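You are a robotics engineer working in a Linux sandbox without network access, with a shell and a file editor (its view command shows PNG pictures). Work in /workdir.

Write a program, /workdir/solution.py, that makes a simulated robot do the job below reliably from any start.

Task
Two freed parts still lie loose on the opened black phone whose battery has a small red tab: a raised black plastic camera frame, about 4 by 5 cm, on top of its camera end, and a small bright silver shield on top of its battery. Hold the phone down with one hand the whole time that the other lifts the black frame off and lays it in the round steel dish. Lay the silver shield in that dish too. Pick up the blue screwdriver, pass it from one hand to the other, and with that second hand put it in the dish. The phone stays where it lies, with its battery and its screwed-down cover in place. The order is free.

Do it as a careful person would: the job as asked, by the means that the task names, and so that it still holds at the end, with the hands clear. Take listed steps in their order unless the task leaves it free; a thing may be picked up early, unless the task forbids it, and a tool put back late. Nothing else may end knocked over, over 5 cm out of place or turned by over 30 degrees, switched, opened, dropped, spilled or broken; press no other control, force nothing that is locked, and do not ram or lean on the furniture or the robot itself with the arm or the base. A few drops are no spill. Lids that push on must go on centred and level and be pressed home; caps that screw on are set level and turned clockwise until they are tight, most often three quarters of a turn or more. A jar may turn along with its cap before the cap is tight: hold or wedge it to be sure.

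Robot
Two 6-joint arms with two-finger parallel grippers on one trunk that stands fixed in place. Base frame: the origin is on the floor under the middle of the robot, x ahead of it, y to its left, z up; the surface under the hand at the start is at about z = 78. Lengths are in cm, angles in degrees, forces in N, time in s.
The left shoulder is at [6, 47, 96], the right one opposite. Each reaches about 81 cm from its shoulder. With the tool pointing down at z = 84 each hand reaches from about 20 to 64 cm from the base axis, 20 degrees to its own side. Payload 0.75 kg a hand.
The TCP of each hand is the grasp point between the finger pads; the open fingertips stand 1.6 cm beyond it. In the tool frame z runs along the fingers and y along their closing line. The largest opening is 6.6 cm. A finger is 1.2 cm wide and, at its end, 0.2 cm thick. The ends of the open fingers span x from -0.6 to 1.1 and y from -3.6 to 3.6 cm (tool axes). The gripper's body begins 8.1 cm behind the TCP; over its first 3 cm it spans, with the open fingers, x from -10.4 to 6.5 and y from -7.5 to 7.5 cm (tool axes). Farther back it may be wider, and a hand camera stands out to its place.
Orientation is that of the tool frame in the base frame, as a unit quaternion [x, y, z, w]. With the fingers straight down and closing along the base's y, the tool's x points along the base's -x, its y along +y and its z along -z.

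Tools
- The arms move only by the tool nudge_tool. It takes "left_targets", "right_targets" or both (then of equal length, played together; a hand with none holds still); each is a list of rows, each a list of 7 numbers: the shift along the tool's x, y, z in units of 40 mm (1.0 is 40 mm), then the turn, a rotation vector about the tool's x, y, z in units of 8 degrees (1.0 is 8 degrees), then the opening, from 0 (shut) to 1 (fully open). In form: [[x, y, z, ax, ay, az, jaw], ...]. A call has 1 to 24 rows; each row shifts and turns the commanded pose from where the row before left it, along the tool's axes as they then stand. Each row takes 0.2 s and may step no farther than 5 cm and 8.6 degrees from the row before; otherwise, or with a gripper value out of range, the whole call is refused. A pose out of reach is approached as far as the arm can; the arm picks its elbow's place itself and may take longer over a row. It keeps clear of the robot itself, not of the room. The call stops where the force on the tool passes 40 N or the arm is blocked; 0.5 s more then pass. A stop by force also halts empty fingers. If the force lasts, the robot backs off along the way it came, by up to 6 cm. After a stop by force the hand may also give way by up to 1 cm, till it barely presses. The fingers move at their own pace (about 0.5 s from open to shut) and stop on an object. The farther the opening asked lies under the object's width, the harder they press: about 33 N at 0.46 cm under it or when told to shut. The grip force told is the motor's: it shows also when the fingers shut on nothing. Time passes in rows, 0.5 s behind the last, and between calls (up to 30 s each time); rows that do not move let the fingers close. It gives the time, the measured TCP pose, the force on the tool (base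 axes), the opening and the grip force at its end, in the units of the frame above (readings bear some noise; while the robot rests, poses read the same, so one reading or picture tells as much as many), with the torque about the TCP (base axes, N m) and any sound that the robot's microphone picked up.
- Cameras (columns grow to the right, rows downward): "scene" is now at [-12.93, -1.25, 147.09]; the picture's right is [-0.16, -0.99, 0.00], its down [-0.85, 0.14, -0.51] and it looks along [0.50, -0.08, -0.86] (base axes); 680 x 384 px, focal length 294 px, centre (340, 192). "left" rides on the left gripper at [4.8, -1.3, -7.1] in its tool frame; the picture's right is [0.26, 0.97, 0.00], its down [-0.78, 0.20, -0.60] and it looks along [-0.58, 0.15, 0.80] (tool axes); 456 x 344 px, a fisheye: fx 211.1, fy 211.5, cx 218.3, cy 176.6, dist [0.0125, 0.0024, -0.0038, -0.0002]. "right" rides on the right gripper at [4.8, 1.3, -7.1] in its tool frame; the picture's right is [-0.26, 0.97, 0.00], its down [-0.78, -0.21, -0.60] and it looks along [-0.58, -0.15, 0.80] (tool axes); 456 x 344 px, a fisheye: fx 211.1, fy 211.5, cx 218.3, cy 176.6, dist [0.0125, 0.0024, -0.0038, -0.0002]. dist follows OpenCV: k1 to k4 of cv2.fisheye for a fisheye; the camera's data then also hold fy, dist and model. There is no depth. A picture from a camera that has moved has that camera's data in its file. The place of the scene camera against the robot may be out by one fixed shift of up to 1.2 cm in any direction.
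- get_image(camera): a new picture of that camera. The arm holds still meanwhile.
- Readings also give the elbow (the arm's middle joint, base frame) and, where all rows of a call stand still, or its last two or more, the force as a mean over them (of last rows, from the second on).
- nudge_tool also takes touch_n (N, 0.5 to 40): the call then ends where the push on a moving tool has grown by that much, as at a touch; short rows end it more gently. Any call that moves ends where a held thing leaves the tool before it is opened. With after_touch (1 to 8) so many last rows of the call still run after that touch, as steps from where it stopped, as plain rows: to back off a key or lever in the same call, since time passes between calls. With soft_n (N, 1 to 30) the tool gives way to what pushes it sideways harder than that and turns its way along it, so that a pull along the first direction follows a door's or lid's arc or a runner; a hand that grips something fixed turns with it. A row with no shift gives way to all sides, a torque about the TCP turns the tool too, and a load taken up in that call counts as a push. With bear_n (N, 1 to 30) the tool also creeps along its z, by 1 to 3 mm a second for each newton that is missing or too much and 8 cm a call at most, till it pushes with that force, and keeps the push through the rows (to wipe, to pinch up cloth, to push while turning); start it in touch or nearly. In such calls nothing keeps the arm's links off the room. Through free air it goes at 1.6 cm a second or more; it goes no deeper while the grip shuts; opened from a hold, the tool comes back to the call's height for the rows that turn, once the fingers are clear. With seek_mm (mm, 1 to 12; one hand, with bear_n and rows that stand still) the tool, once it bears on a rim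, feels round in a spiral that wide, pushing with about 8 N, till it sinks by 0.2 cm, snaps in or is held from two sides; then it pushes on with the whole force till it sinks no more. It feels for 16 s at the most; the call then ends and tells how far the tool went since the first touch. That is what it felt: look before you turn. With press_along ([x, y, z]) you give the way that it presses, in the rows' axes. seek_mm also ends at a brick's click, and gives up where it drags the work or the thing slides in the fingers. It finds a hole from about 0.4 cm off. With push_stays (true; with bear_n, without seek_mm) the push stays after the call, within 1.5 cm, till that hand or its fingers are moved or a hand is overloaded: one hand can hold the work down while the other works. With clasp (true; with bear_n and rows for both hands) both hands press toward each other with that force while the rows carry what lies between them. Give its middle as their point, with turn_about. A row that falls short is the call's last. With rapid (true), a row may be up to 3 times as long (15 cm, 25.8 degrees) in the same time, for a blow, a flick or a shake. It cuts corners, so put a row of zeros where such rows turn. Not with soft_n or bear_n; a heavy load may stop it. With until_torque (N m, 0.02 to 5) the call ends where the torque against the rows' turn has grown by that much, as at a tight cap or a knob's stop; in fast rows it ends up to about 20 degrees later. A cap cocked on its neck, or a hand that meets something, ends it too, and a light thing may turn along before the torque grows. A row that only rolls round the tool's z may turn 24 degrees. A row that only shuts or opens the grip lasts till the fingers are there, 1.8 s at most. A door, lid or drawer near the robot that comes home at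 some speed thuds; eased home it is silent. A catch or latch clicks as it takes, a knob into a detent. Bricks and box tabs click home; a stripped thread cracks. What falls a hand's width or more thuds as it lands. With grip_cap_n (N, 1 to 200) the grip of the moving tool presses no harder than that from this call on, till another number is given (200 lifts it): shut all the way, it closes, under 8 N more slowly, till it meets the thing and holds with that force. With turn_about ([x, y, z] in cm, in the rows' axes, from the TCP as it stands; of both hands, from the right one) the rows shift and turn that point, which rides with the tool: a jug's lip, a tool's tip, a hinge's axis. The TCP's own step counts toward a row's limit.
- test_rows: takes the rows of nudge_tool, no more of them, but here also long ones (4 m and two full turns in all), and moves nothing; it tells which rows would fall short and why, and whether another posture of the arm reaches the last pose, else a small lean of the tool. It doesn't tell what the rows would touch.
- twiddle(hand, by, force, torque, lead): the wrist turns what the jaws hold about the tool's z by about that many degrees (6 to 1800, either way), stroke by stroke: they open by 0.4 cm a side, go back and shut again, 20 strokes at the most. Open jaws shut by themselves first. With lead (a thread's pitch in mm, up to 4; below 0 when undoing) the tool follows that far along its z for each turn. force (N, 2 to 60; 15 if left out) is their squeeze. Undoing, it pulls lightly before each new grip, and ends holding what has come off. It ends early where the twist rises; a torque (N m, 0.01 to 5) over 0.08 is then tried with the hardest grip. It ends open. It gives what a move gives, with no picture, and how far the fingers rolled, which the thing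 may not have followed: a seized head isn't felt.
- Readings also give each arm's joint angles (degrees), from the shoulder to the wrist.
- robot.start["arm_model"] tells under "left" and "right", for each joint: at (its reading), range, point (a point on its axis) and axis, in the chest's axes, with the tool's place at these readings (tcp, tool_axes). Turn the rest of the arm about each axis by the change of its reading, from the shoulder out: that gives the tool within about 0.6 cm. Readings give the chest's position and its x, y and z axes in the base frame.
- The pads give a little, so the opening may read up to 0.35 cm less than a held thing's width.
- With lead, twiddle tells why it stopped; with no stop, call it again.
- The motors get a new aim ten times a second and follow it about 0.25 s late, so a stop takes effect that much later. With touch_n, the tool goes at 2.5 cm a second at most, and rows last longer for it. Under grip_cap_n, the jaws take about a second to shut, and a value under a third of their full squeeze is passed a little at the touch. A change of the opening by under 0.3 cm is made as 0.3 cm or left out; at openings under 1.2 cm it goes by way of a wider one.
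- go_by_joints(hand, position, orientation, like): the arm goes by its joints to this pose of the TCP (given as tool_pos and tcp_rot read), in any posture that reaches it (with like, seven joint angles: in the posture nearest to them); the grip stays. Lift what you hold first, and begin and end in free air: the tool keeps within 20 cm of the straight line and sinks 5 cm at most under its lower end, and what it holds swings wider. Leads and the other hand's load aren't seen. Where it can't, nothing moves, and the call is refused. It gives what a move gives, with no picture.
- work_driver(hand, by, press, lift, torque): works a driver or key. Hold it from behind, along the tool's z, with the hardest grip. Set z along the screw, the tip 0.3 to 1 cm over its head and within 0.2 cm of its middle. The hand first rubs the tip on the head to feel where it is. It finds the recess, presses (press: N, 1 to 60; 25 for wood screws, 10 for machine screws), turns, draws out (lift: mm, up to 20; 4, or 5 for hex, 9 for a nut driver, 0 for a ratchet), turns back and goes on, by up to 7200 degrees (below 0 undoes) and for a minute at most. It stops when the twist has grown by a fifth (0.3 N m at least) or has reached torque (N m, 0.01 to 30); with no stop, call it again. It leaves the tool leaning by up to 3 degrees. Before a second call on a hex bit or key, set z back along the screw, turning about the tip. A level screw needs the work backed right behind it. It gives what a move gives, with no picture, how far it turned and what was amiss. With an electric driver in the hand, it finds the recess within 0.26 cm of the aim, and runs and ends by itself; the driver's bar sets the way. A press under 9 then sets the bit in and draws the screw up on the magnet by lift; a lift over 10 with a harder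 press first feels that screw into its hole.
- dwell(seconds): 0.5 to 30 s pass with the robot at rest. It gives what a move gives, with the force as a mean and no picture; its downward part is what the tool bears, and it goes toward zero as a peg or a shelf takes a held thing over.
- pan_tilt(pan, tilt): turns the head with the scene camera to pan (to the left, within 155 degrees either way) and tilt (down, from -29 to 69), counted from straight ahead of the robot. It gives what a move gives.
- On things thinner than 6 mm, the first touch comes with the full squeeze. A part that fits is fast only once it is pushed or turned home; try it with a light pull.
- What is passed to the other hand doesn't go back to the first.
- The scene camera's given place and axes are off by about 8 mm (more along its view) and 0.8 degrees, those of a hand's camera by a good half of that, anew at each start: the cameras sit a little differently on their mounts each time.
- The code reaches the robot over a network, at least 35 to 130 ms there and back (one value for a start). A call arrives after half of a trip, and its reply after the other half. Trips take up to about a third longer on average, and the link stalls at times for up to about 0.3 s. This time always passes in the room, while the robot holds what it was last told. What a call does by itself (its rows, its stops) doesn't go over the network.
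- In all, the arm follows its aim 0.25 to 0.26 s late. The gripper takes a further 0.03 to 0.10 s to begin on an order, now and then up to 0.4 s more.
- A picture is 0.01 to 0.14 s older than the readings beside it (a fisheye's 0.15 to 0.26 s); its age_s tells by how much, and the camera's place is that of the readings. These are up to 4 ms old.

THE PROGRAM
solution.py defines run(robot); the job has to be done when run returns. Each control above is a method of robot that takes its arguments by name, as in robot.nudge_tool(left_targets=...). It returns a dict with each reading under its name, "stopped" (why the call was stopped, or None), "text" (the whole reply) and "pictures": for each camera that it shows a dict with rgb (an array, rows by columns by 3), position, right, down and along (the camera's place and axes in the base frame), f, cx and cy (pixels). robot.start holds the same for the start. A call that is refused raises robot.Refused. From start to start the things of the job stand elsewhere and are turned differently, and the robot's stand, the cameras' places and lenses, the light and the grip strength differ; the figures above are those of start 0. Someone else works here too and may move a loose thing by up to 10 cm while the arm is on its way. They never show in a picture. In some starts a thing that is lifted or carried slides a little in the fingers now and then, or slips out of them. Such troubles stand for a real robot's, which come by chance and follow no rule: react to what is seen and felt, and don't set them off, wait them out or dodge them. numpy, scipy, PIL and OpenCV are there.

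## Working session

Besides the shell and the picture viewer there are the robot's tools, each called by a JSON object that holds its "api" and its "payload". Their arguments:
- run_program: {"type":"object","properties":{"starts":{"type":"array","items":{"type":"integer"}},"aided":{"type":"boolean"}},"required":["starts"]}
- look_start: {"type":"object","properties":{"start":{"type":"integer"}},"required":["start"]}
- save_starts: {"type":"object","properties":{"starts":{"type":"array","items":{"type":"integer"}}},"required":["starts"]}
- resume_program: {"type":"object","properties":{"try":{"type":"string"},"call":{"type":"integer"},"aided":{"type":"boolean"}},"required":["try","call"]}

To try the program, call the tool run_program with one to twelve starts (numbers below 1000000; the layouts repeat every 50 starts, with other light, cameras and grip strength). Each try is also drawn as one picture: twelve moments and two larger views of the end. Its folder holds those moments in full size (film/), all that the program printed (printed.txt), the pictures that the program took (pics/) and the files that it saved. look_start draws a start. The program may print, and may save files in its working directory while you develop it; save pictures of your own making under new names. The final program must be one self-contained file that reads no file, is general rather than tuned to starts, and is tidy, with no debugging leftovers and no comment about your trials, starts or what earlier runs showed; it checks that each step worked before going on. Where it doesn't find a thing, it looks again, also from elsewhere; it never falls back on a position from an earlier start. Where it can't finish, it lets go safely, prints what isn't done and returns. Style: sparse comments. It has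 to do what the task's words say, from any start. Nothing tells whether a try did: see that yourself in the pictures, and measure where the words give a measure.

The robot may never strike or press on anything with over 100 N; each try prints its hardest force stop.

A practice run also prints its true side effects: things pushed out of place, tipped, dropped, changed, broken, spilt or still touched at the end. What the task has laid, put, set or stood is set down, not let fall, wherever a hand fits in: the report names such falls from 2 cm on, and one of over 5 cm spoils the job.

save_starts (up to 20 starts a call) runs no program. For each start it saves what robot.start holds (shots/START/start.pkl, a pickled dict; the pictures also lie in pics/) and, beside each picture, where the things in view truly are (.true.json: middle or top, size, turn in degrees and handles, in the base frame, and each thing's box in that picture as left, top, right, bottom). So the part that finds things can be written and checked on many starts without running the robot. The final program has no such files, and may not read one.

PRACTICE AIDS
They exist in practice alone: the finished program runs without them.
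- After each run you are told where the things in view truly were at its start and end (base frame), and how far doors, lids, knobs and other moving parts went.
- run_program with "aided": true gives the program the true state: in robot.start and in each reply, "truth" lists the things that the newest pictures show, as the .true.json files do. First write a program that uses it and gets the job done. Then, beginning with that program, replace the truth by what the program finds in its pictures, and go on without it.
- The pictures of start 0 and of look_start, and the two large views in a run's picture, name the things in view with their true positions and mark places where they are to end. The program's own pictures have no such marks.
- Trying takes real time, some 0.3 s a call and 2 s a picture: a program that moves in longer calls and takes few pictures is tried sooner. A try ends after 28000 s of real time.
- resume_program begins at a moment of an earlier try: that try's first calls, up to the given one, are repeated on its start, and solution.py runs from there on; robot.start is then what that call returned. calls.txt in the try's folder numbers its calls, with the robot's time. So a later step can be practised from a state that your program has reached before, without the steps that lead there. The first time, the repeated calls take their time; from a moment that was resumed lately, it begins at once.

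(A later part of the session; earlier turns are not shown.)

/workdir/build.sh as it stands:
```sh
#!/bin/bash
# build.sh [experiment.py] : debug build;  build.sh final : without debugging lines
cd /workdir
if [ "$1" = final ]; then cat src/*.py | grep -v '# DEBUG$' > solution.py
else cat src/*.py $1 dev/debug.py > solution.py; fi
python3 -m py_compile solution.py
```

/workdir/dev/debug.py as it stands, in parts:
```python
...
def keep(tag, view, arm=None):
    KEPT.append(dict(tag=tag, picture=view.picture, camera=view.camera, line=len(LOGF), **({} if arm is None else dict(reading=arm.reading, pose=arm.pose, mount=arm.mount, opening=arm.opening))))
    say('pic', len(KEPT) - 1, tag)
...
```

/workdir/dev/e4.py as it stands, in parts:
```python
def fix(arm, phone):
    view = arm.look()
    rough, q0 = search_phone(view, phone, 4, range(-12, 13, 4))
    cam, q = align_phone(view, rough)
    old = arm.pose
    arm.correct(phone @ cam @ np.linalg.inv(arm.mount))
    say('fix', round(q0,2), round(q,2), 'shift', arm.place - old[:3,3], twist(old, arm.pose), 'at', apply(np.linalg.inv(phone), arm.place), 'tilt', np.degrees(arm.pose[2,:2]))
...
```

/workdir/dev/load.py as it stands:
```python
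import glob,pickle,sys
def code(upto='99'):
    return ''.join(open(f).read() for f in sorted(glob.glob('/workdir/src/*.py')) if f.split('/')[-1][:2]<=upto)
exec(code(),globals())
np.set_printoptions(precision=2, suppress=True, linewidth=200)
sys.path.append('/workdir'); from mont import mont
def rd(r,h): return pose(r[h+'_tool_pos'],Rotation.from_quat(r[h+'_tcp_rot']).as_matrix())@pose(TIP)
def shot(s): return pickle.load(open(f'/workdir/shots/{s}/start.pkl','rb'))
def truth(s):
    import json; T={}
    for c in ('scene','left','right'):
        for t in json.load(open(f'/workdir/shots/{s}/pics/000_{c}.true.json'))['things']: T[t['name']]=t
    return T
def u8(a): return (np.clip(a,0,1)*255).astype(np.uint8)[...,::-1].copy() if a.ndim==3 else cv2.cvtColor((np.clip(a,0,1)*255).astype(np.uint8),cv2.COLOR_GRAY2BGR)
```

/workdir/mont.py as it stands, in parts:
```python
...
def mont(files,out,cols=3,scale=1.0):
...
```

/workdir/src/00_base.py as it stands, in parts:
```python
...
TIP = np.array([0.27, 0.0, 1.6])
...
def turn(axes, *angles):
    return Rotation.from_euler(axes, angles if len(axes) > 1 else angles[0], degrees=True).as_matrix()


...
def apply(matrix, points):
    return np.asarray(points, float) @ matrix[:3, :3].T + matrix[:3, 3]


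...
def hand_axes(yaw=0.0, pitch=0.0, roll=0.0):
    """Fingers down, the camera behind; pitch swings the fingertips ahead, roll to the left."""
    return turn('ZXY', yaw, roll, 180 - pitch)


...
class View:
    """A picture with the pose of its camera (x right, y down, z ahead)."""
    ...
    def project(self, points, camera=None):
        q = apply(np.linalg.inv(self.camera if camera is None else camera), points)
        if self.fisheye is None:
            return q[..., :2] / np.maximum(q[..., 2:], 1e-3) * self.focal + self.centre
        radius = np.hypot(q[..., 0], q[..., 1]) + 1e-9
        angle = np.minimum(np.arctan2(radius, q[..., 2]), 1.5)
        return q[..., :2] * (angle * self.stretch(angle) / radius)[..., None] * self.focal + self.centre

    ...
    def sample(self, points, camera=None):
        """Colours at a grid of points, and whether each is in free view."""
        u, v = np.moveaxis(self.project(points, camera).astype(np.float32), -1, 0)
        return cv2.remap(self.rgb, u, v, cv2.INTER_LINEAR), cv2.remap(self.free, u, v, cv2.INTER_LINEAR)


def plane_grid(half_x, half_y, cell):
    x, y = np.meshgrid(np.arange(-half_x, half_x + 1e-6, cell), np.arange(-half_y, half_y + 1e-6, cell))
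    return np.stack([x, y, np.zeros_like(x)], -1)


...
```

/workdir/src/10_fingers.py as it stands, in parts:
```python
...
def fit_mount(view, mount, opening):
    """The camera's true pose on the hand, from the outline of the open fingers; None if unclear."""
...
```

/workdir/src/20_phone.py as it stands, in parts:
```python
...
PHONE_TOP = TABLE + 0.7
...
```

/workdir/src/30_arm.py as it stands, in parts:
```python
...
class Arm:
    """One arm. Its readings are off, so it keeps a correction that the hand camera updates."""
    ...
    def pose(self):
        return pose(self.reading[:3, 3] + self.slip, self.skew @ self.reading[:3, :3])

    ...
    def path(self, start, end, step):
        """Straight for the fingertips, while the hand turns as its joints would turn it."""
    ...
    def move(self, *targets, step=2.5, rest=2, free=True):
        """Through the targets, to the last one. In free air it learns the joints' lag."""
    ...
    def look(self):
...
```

```bash
cd /workdir; grep -v ' pic ' runs/006_start0/log.txt; cat > dev/show.py <<'E'
import sys,pickle,cv2,numpy as np
sys.path.append('/workdir'); from mont import mont
run=sys.argv[1];K=pickle.load(open(f'/workdir/runs/{run}/kept.pkl','rb'));cols=int(sys.argv[2]);sc=float(sys.argv[3])
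ims=[]
for i in (map(int,sys.argv[4:]) if sys.argv[4:] else range(len(K))):
    im=K[i]['picture']['rgb'][...,::-1].copy();cv2.putText(im,f"{i} {K[i]['tag']}",(3,14),0,.5,(0,255,0),1);ims.append(im)
mont(ims,'/workdir/v/a.png',cols,sc)
E
python3 dev/show.py 006_start0 3 1.3 3 5 8 9 10 11
```

```text
  0 [-50.18  18.89  61.31   0.11 100.46 -50.05] [50.1, 7.7, 0.0, 72.5, 0.0, 100.6, 50.0] (np.float64(2.95110562224397e-14), np.float64(9.064377350052606e-15))
  0 [60.85 30.69 53.64 -0.04 96.44 60.73] [60.9, 19.4, 0.0, 65.0, 0.0, 96.4, 60.7] (np.float64(7.588599744428075e-15), np.float64(9.592099915757718e-16))
  1 move right to [ 28. -28. 100.] off [-0.1  -0.05  0.05] 0.5 F [9.12 9.34 4.27] w 6.6
  2 move left to [34.56  9.98 84.7 ] off [-0.17  0.05  0.02] 0.5 F [-9.94 13.88  0.72] w 6.6
  4 fix 0.85 0.95 shift [ 0.31 -0.35 -0.34] [-2.33 -4.08  2.66] at [-1.28 -0.35  5.69] tilt [-3.8   2.42]
  5 move left to [34.56  9.98 81.2 ] off [-0.01 -0.03  0.06] 0.2 F [ 2.9  -4.31  5.76] w 2.99
  7 fix 0.88 0.95 shift [-0.08  0.15 -0.1 ] [-0.31  0.18 -0.  ] at [-1.55  0.12  2.42] tilt [0.13 0.25]
  8 move left to [34.56  9.98 79.7 ] off [-0.01  0.06 -0.09] 0.5 F [-0.7   0.38  4.79] w 2.99
 10 fix 0.84 0.95 shift [-0.03  0.04  0.02] [0.3  0.24 0.12] at [-1.49  0.09  0.91] tilt [0.36 0.18]
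 11 move left to [34.56  9.98 79.7 ] off [ 0.02 -0.01 -0.12] 0.2 F [ 8.96 -9.9  -2.57] w 2.99
 13 fix 0.83 0.94 shift [ 0.   -0.02 -0.01] [-0.18 -0.02 -0.02] at [-1.44 -0.04  0.87] tilt [0.01 0.01]
 14 move left to [34.56  9.98 79.  ] off [ 0.04 -0.07  0.02] 0.4 F [ 3.71 -4.23  5.2 ] w 2.99
 16 fix 0.81 0.95 shift [-0.01  0.01  0.04] [ 0.2  -0.03  0.01] at [-1.43 -0.06  0.32] tilt [-0.26 -0.2 ]
 17 move left to [34.56  9.98 78.7 ] off [-0.03 -0.18 -0.01] 0.3 F [-8.37 10.15  2.35] w 2.99
 19 fix 0.8 0.94 shift [-0.01  0.01 -0.02] [-0.25  0.04  0.01] at [-1.46 -0.22 -0.03] tilt [ 0.13 -0.05]
 20 move left to [34.56  9.98 78.4 ] off [ 0.16 -0.27  0.21] 0.5 F [  7.05 -11.3   10.66] w 3.01
 22 fix 0.81 0.95 shift [-0.05 -0.02 -0.  ] [0.07 0.07 0.03] at [-1.32 -0.3  -0.09] tilt [-0.37 -0.48]
 23 move left to [34.56  9.98 78.1 ] off [ 0.14 -0.29  0.5 ] 0.7 F [ 4.28 -7.63 14.64] w 3.01
 25 fix 0.81 0.95 shift [-0.02  0.01  0.01] [-0.13 -0.03  0.  ] at [-1.32 -0.3  -0.09] tilt [-0.4  -0.58]
 26 move left to [34.56  9.98 77.7 ] off [ 0.16 -0.31  0.91] 0.9 F [-0.36 -2.88 18.17] w 3.03
 28 fix 0.81 0.95 shift [-0.05  0.03 -0.01] [-0.05  0.04  0.01] at [-1.32 -0.31 -0.09] tilt [-0.47 -0.76]
 29 shut 1.75 8.6
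 31 fix 0.76 0.95 shift [-0.21  0.31  0.07] [ 0.42 -0.01 -0.07] at [-1.22  0.18 -0.07] tilt [-0.93 -1.19]
 32 move left to [34.56  9.98 81.7 ] off [-0.08  0.15 -0.36] 0.6 F [-1.81  3.23 -8.53] w 1.73
 34 fix 0.73 0.84 shift [ 0.18 -0.02 -0.13] [-0.38  0.73 -0.2 ] at [-1.35  0.08  2.55] tilt [1.01 0.94]
 34 1.73 8.3
 35 move left to [34.56  9.98 86.7 ] off [-0.11  0.1  -0.2 ] 0.8 F [ 0.17  0.79 -7.64] w 1.73
 37 fix 0.42 0.39 shift [ 4.89 -0.26 -5.35] [ 8.5  55.45 11.84] at [ 3.35 -0.2   2.5 ] tilt [ 46.19 -11.78]
 37 1.73 8.3
```

View /workdir/v/a.png

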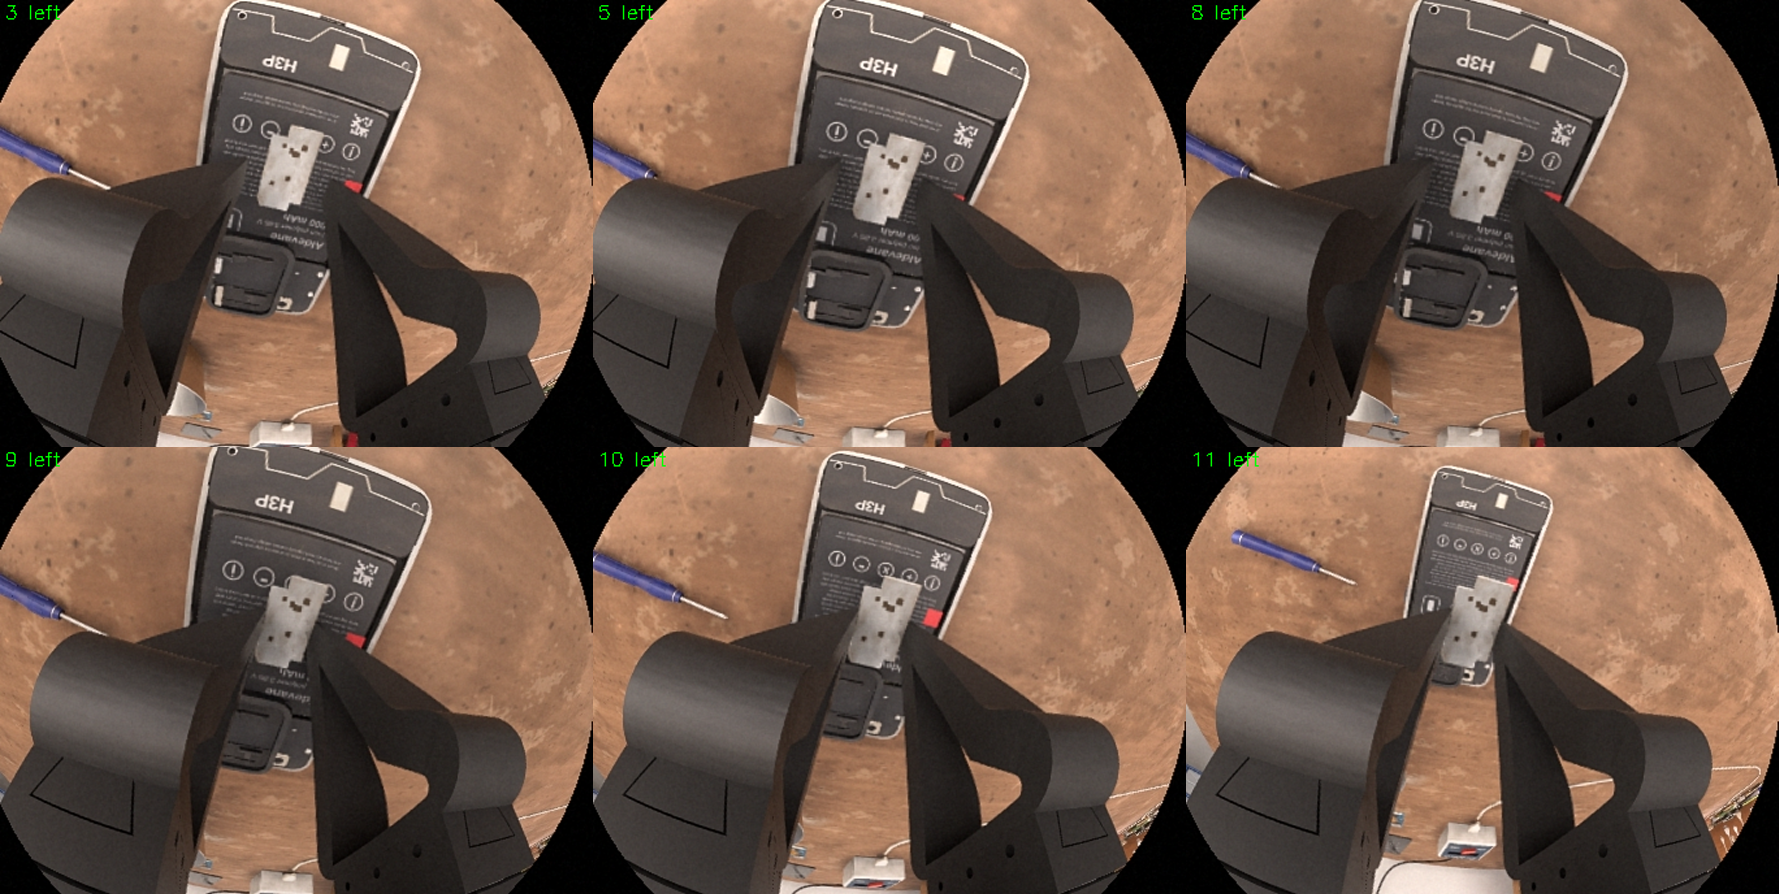

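```bash
cd /workdir; python3 - <<'E'
s=open('dev/e4.py').read()
open('dev/fix.py','w').write(s[:s.index('def run')])
E
cat dev/fix.py - > dev/e5.py <<'E'
def run(robot):
    L, R = Arm(robot, 'left'), Arm(robot, 'right')
    for a in (L, R):
        a.mount = fit_mount(View(robot.start['pictures'][a.name]), a.mount, a.opening)
    phone = pose([*robot.truth['opened phone']['centre'][:2], PHONE_TOP])
    dish = np.array(robot.truth['steel parts dish']['centre'])
    R.move(pose((28, -28, 100), hand_axes()))
    L.move(phone @ pose((0, 0, 8), hand_axes())); fix(L, phone)
    for p, y, t in (((-8,0,10),0,0), ((-5,0,8),0,10), ((-3,0,8),-20,15), ((-2,1,6),-40,25), ((-2,1,3),-40,25)):
        L.move(pose(dish + p, hand_axes(y, t))); c = (L.slip, L.skew); L.look()
    L.move(pose(dish + (-2,1,10), hand_axes(-40, 25)))
    L.move(phone @ pose((0, 0, 8), hand_axes())); fix(L, phone)
    robot.pan_tilt(pan=10, tilt=45)
    for y, t, r in ((0,0,0), (90,0,0), (-90,0,-40), (0,-40,0)):
        L.move(pose((28, 8, 103), hand_axes(y, t, r)))
        keep('scene', View(robot.get_image(camera='scene')['pictures']['scene']), L)
E
./build.sh dev/e5.py
```

```text
(no output)
```

{"api": "run_program", "payload": {"starts": [3], "aided": true}}

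```text
start 3: the program ran to its end; ended at 48 s after 33 calls; force stops 0; side effects: none; picture: runs/007_start3/film.png
truly, at the start (base frame, cm): opened phone middle [36.0, 10.0, 78.4], turned -90.0 degrees; camera frame middle [40.9, 9.5, 78.9], turned -90.0 degrees; steel parts dish middle [60.4, 5.6, 80.1], turned -67.0 degrees; shield can middle [34.5, 10.0, 78.8], turned -90.0 degrees; blue screwdriver middle [29.8, -6.5, 78.5], turned -84.0 degrees; phone battery middle [35.1, 10.0, 78.5], turned -90.0 degrees; board cover middle [41.1, 10.0, 78.6], turned -90.0 degrees
truly, at the end (base frame, cm): opened phone middle [36.0, 10.0, 78.4], turned -90.0 degrees; camera frame middle [40.9, 9.5, 78.9], turned -90.0 degrees; steel parts dish middle [60.4, 5.6, 80.1], turned -67.0 degrees; shield can middle [34.5, 10.0, 78.8], turned -90.0 degrees; blue screwdriver middle [29.8, -6.5, 78.5], turned -84.0 degrees; phone battery middle [35.1, 10.0, 78.5], turned -90.0 degrees; board cover middle [41.1, 10.0, 78.6], turned -90.0 degrees
truly, parts that move: charger switch turns from -9 (shut) to 9 (open) degrees: -9 at the start, -9 to -9 on the way, -9 at the end; phone power button slides from 0 (shut) to 1 (open) mm: -0 at the start, -0 to -0 on the way, -0 at the end; heater knob turns from 0 (shut) to 120 (open) degrees: 0 at the start, 0 to 0 on the way, 0 at the end
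```

```bash
cd /workdir; grep -v ' pic ' runs/007_start3/log.txt; python3 dev/show.py 007_start3 3 1.2 1 2 3 4 5; cp v/a.png v/b.png; cd dev; cat > b2.py <<'E'
from load import *
K=pickle.load(open('../runs/007_start3/kept.pkl','rb'));ims=[]
boxes=[((-2.6,-7.5,-11.1),(2.6,7.5,-8.1)),((-10.4,-2.2,-13),(-2.6,2.2,-9)),((3.5,-2.6,-9),(6.5,0,-6.5)),((-3,-3,-20),(3,3,-11))]
for k in K[7:]:
    v=View(k['picture']);T=k['pose']@pose(-TIP);c=v.project(apply(T,[0,0,-8]));x0,y0=(c-[85,75]).astype(int).clip(0)
    im=cv2.resize(u8(v.rgb[y0:y0+150,x0:x0+170]**.6),None,fx=5,fy=5,interpolation=cv2.INTER_CUBIC)
    P=lambda p:tuple(((v.project(apply(T,p))-[x0,y0]+.5)*5).astype(int))
    for lo,hi in boxes:
        C=list(itertools.product(*zip(lo,hi)))
        for a,b in itertools.combinations(C,2):
            if sum(np.array(a)!=b)==1: cv2.line(im,P(a),P(b),(0,255,0),1)
    for s in (1,-1): cv2.circle(im,P([.27,3.3*s,1.6]),3,(0,0,255),-1)
    ims.append(im)
mont(ims,'../v/a.png',2,.9)
E
python3 b2.py
```

```text
  1 move right to [ 28. -28. 100.] off [-0.14  0.02  0.26] 0.7 F [8.74 8.98 4.04] w 6.59
  2 move left to [36.  10.  86.7] off [ 0.02 -0.    0.03] 0.3 F [-10.42  13.27   0.21] w 6.59
  4 fix 0.84 0.95 shift [-0.25 -0.83  0.01] [ 1.55 -0.28 -0.94] at [-0.21 -0.86  8.05] tilt [-0.61 -1.67]
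  5    [call 5] nudge_tool left hand out of reach, approached as far as the arm can: row 10 (row 10: the arm is stretched; short by 1.5 cm and 0.0 degrees)
  5 stopped left None ['right_grip_width: 6.59', 'right_grasp_force: 0.0', 'right_joint angles: [40.5, -12.6, 0.0, 111.7, 0.1, 80.3, 40.5]', 'right_elbow: [5.49, -47.5, 126.6]', "left joints allow a turn about the tool's z of: [210.0, -130.0]"]
  5 move left to [52.4  5.6 90.1] off [-4.38  1.08 -2.  ] 1.1 F [ 5.6 -5.9  1.8] w 6.59
  8    [call 8] nudge_tool left hand out of reach, approached as far as the arm can: row 1 (row 1: the arm is stretched; short by 2.4 cm and 3.0 degrees)
  8 stopped left None ['right_grip_width: 6.59', 'right_grasp_force: 0.0', 'right_joint angles: [40.5, -12.6, 0.0, 111.8, 0.1, 80.3, 40.4]', 'right_elbow: [5.39, -47.51, 126.61]', "left joints allow a turn about the tool's z of: [210.0, -130.0]"]
  8 move left to [55.4  5.6 88.1] off [-6.87  0.85  1.04] 9.3 F [-7.6  7.  -0.6] w 6.59
 11    [call 11] nudge_tool left hand out of reach, approached as far as the arm can: row 1 (row 1: the arm is stretched; short by 1.2 cm and 2.0 degrees)
 11 stopped left None ['right_grip_width: 6.59', 'right_grasp_force: 0.1', 'right_joint angles: [40.5, -12.6, 0.0, 111.8, 0.1, 80.3, 40.4]', 'right_elbow: [5.39, -47.51, 126.61]', "left joints allow a turn about the tool's z of: [210.0, -130.0]"]
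 11 move left to [57.4  5.6 88.1] off [-8.46  1.32 -1.72] 23.9 F [ 6.4 -6.9 -3.5] w 6.59
 14 move left to [58.4  6.6 86.1] off [0.11 0.1  0.84] 0.6 F [ 22.45 -17.53  -1.44] w 6.59
 17 move left to [58.4  6.6 83.1] off [ 0.51 -0.09  1.81] 1.9 F [ 5.62 -3.58  5.74] w 6.59
 20 move left to [58.4  6.6 90.1] off [-0.1   0.36 -0.86] 0.9 F [-15.04  11.08  -6.77] w 6.59
 21 move left to [36.  10.  86.7] off [0.37 0.59 0.42] 1.0 F [ 14.08 -14.89  -3.29] w 6.59
 23 fix 0.85 0.95 shift [-0.03  0.06  0.03] [ 0.48 -0.13  0.07] at [0.31 0.67 8.46] tilt [-1.1  -0.19]
 25 move left to [ 28.   8. 103.] off [-0.21  0.25  0.39] 1.7 F [ 0.21  1.56 -9.03] w 6.59
 27 move left to [ 28.   8. 103.] off [ 0.07 -0.01  0.82] 1.5 F [ 1.83 -4.32  2.88] w 6.59
 30 move left to [ 28.   8. 103.] off [0.18 0.39 0.89] 1.4 F [-21.52  21.23 -10.83] w 6.59
 32 move left to [ 28.   8. 103.] off [ 0.05  0.03 -0.21] 0.9 F [ 8.61 -8.65  7.58] w 6.59
```

View /workdir/v/b.png

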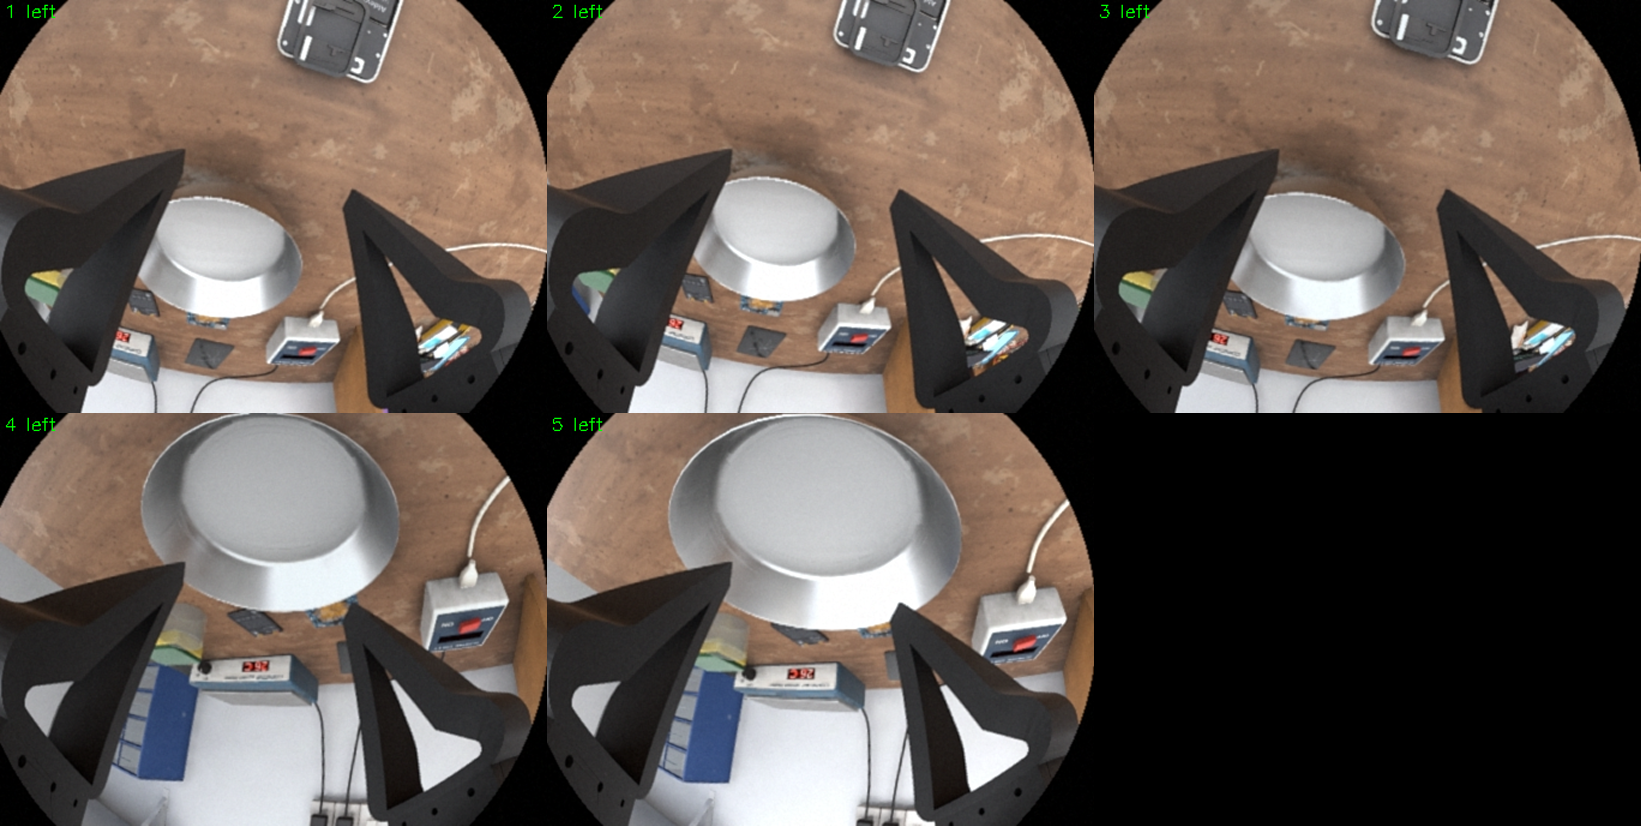

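View /workdir/v/a.png

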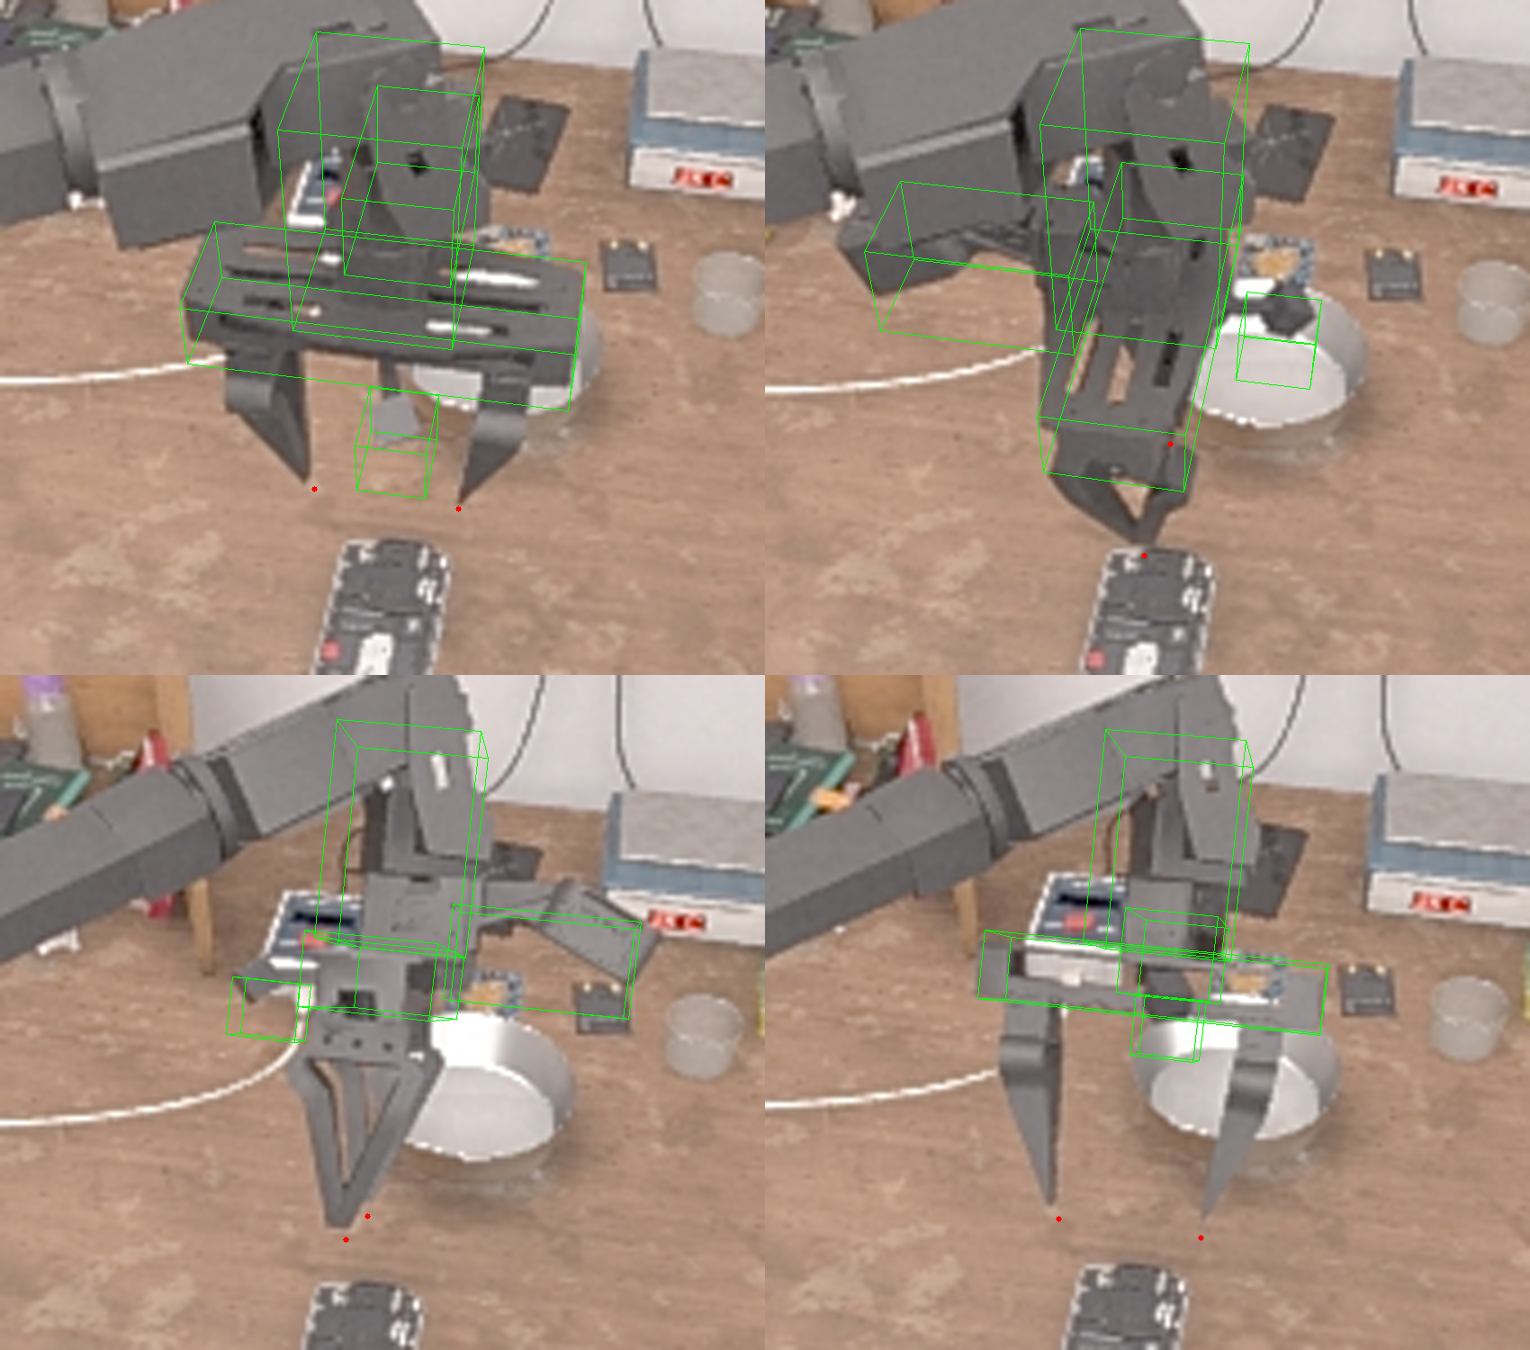

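```bash
cd /workdir/dev; cat > b3.py <<'E'
from load import *
K=pickle.load(open('../runs/007_start3/kept.pkl','rb'));ims=[]
for k in (K[3],K[4],K[5]):
    v=View(k['picture'],k['camera'])
    for z in (82.3,78.2):
        c,_=v.sample(plane_grid(10,10,.05)+[60.4,5.6,z]);im=u8(c)
        for r in (5,7.35): cv2.circle(im,(200,200),int(r/.05),(0,255,0),1)
        ims.append(im)
K=pickle.load(open('../runs/006_start0/kept.pkl','rb'))
V=pickle.load(open('V.pkl','rb'));S=[]
for d in V:
    t=truth(d['s'])['blue screwdriver'];cam=pose(d['c'].pos+d['ph'],d['c'].R);v=View(d['r']['pictures'][d['h']],cam,d['v'])
    T=pose(t['centre'],turn('z',t['yaw']-90));c,f=v.sample(apply(T,plane_grid(7.5,1.5,.0125)))
    if f.mean()>.97:S.append((np.linalg.norm(cam[:3,3]-t['centre']),c))
S.sort(key=lambda a:a[0]);print([round(s[0],1) for s in S])
o=[]
for _,c in S[:3]:
    im=u8(c)
    for x in range(-7,8):
        for y in (-1,-.5,.5,1): cv2.circle(im,(int((x+7.5)*80),int((y+1.5)*80)),2,(0,255,0),-1)
    o.append(im[:,:1200])
mont(ims[0::2]+ims[1::2],'../v/a.png',3);a=cv2.imread('../v/a.png')[:,:1200];cv2.imwrite('../v/a.png',np.vstack([a]+o))
E
rm ../v/a.png; python3 b3.py
```

```text
[np.float64(25.8), np.float64(31.0)]
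```

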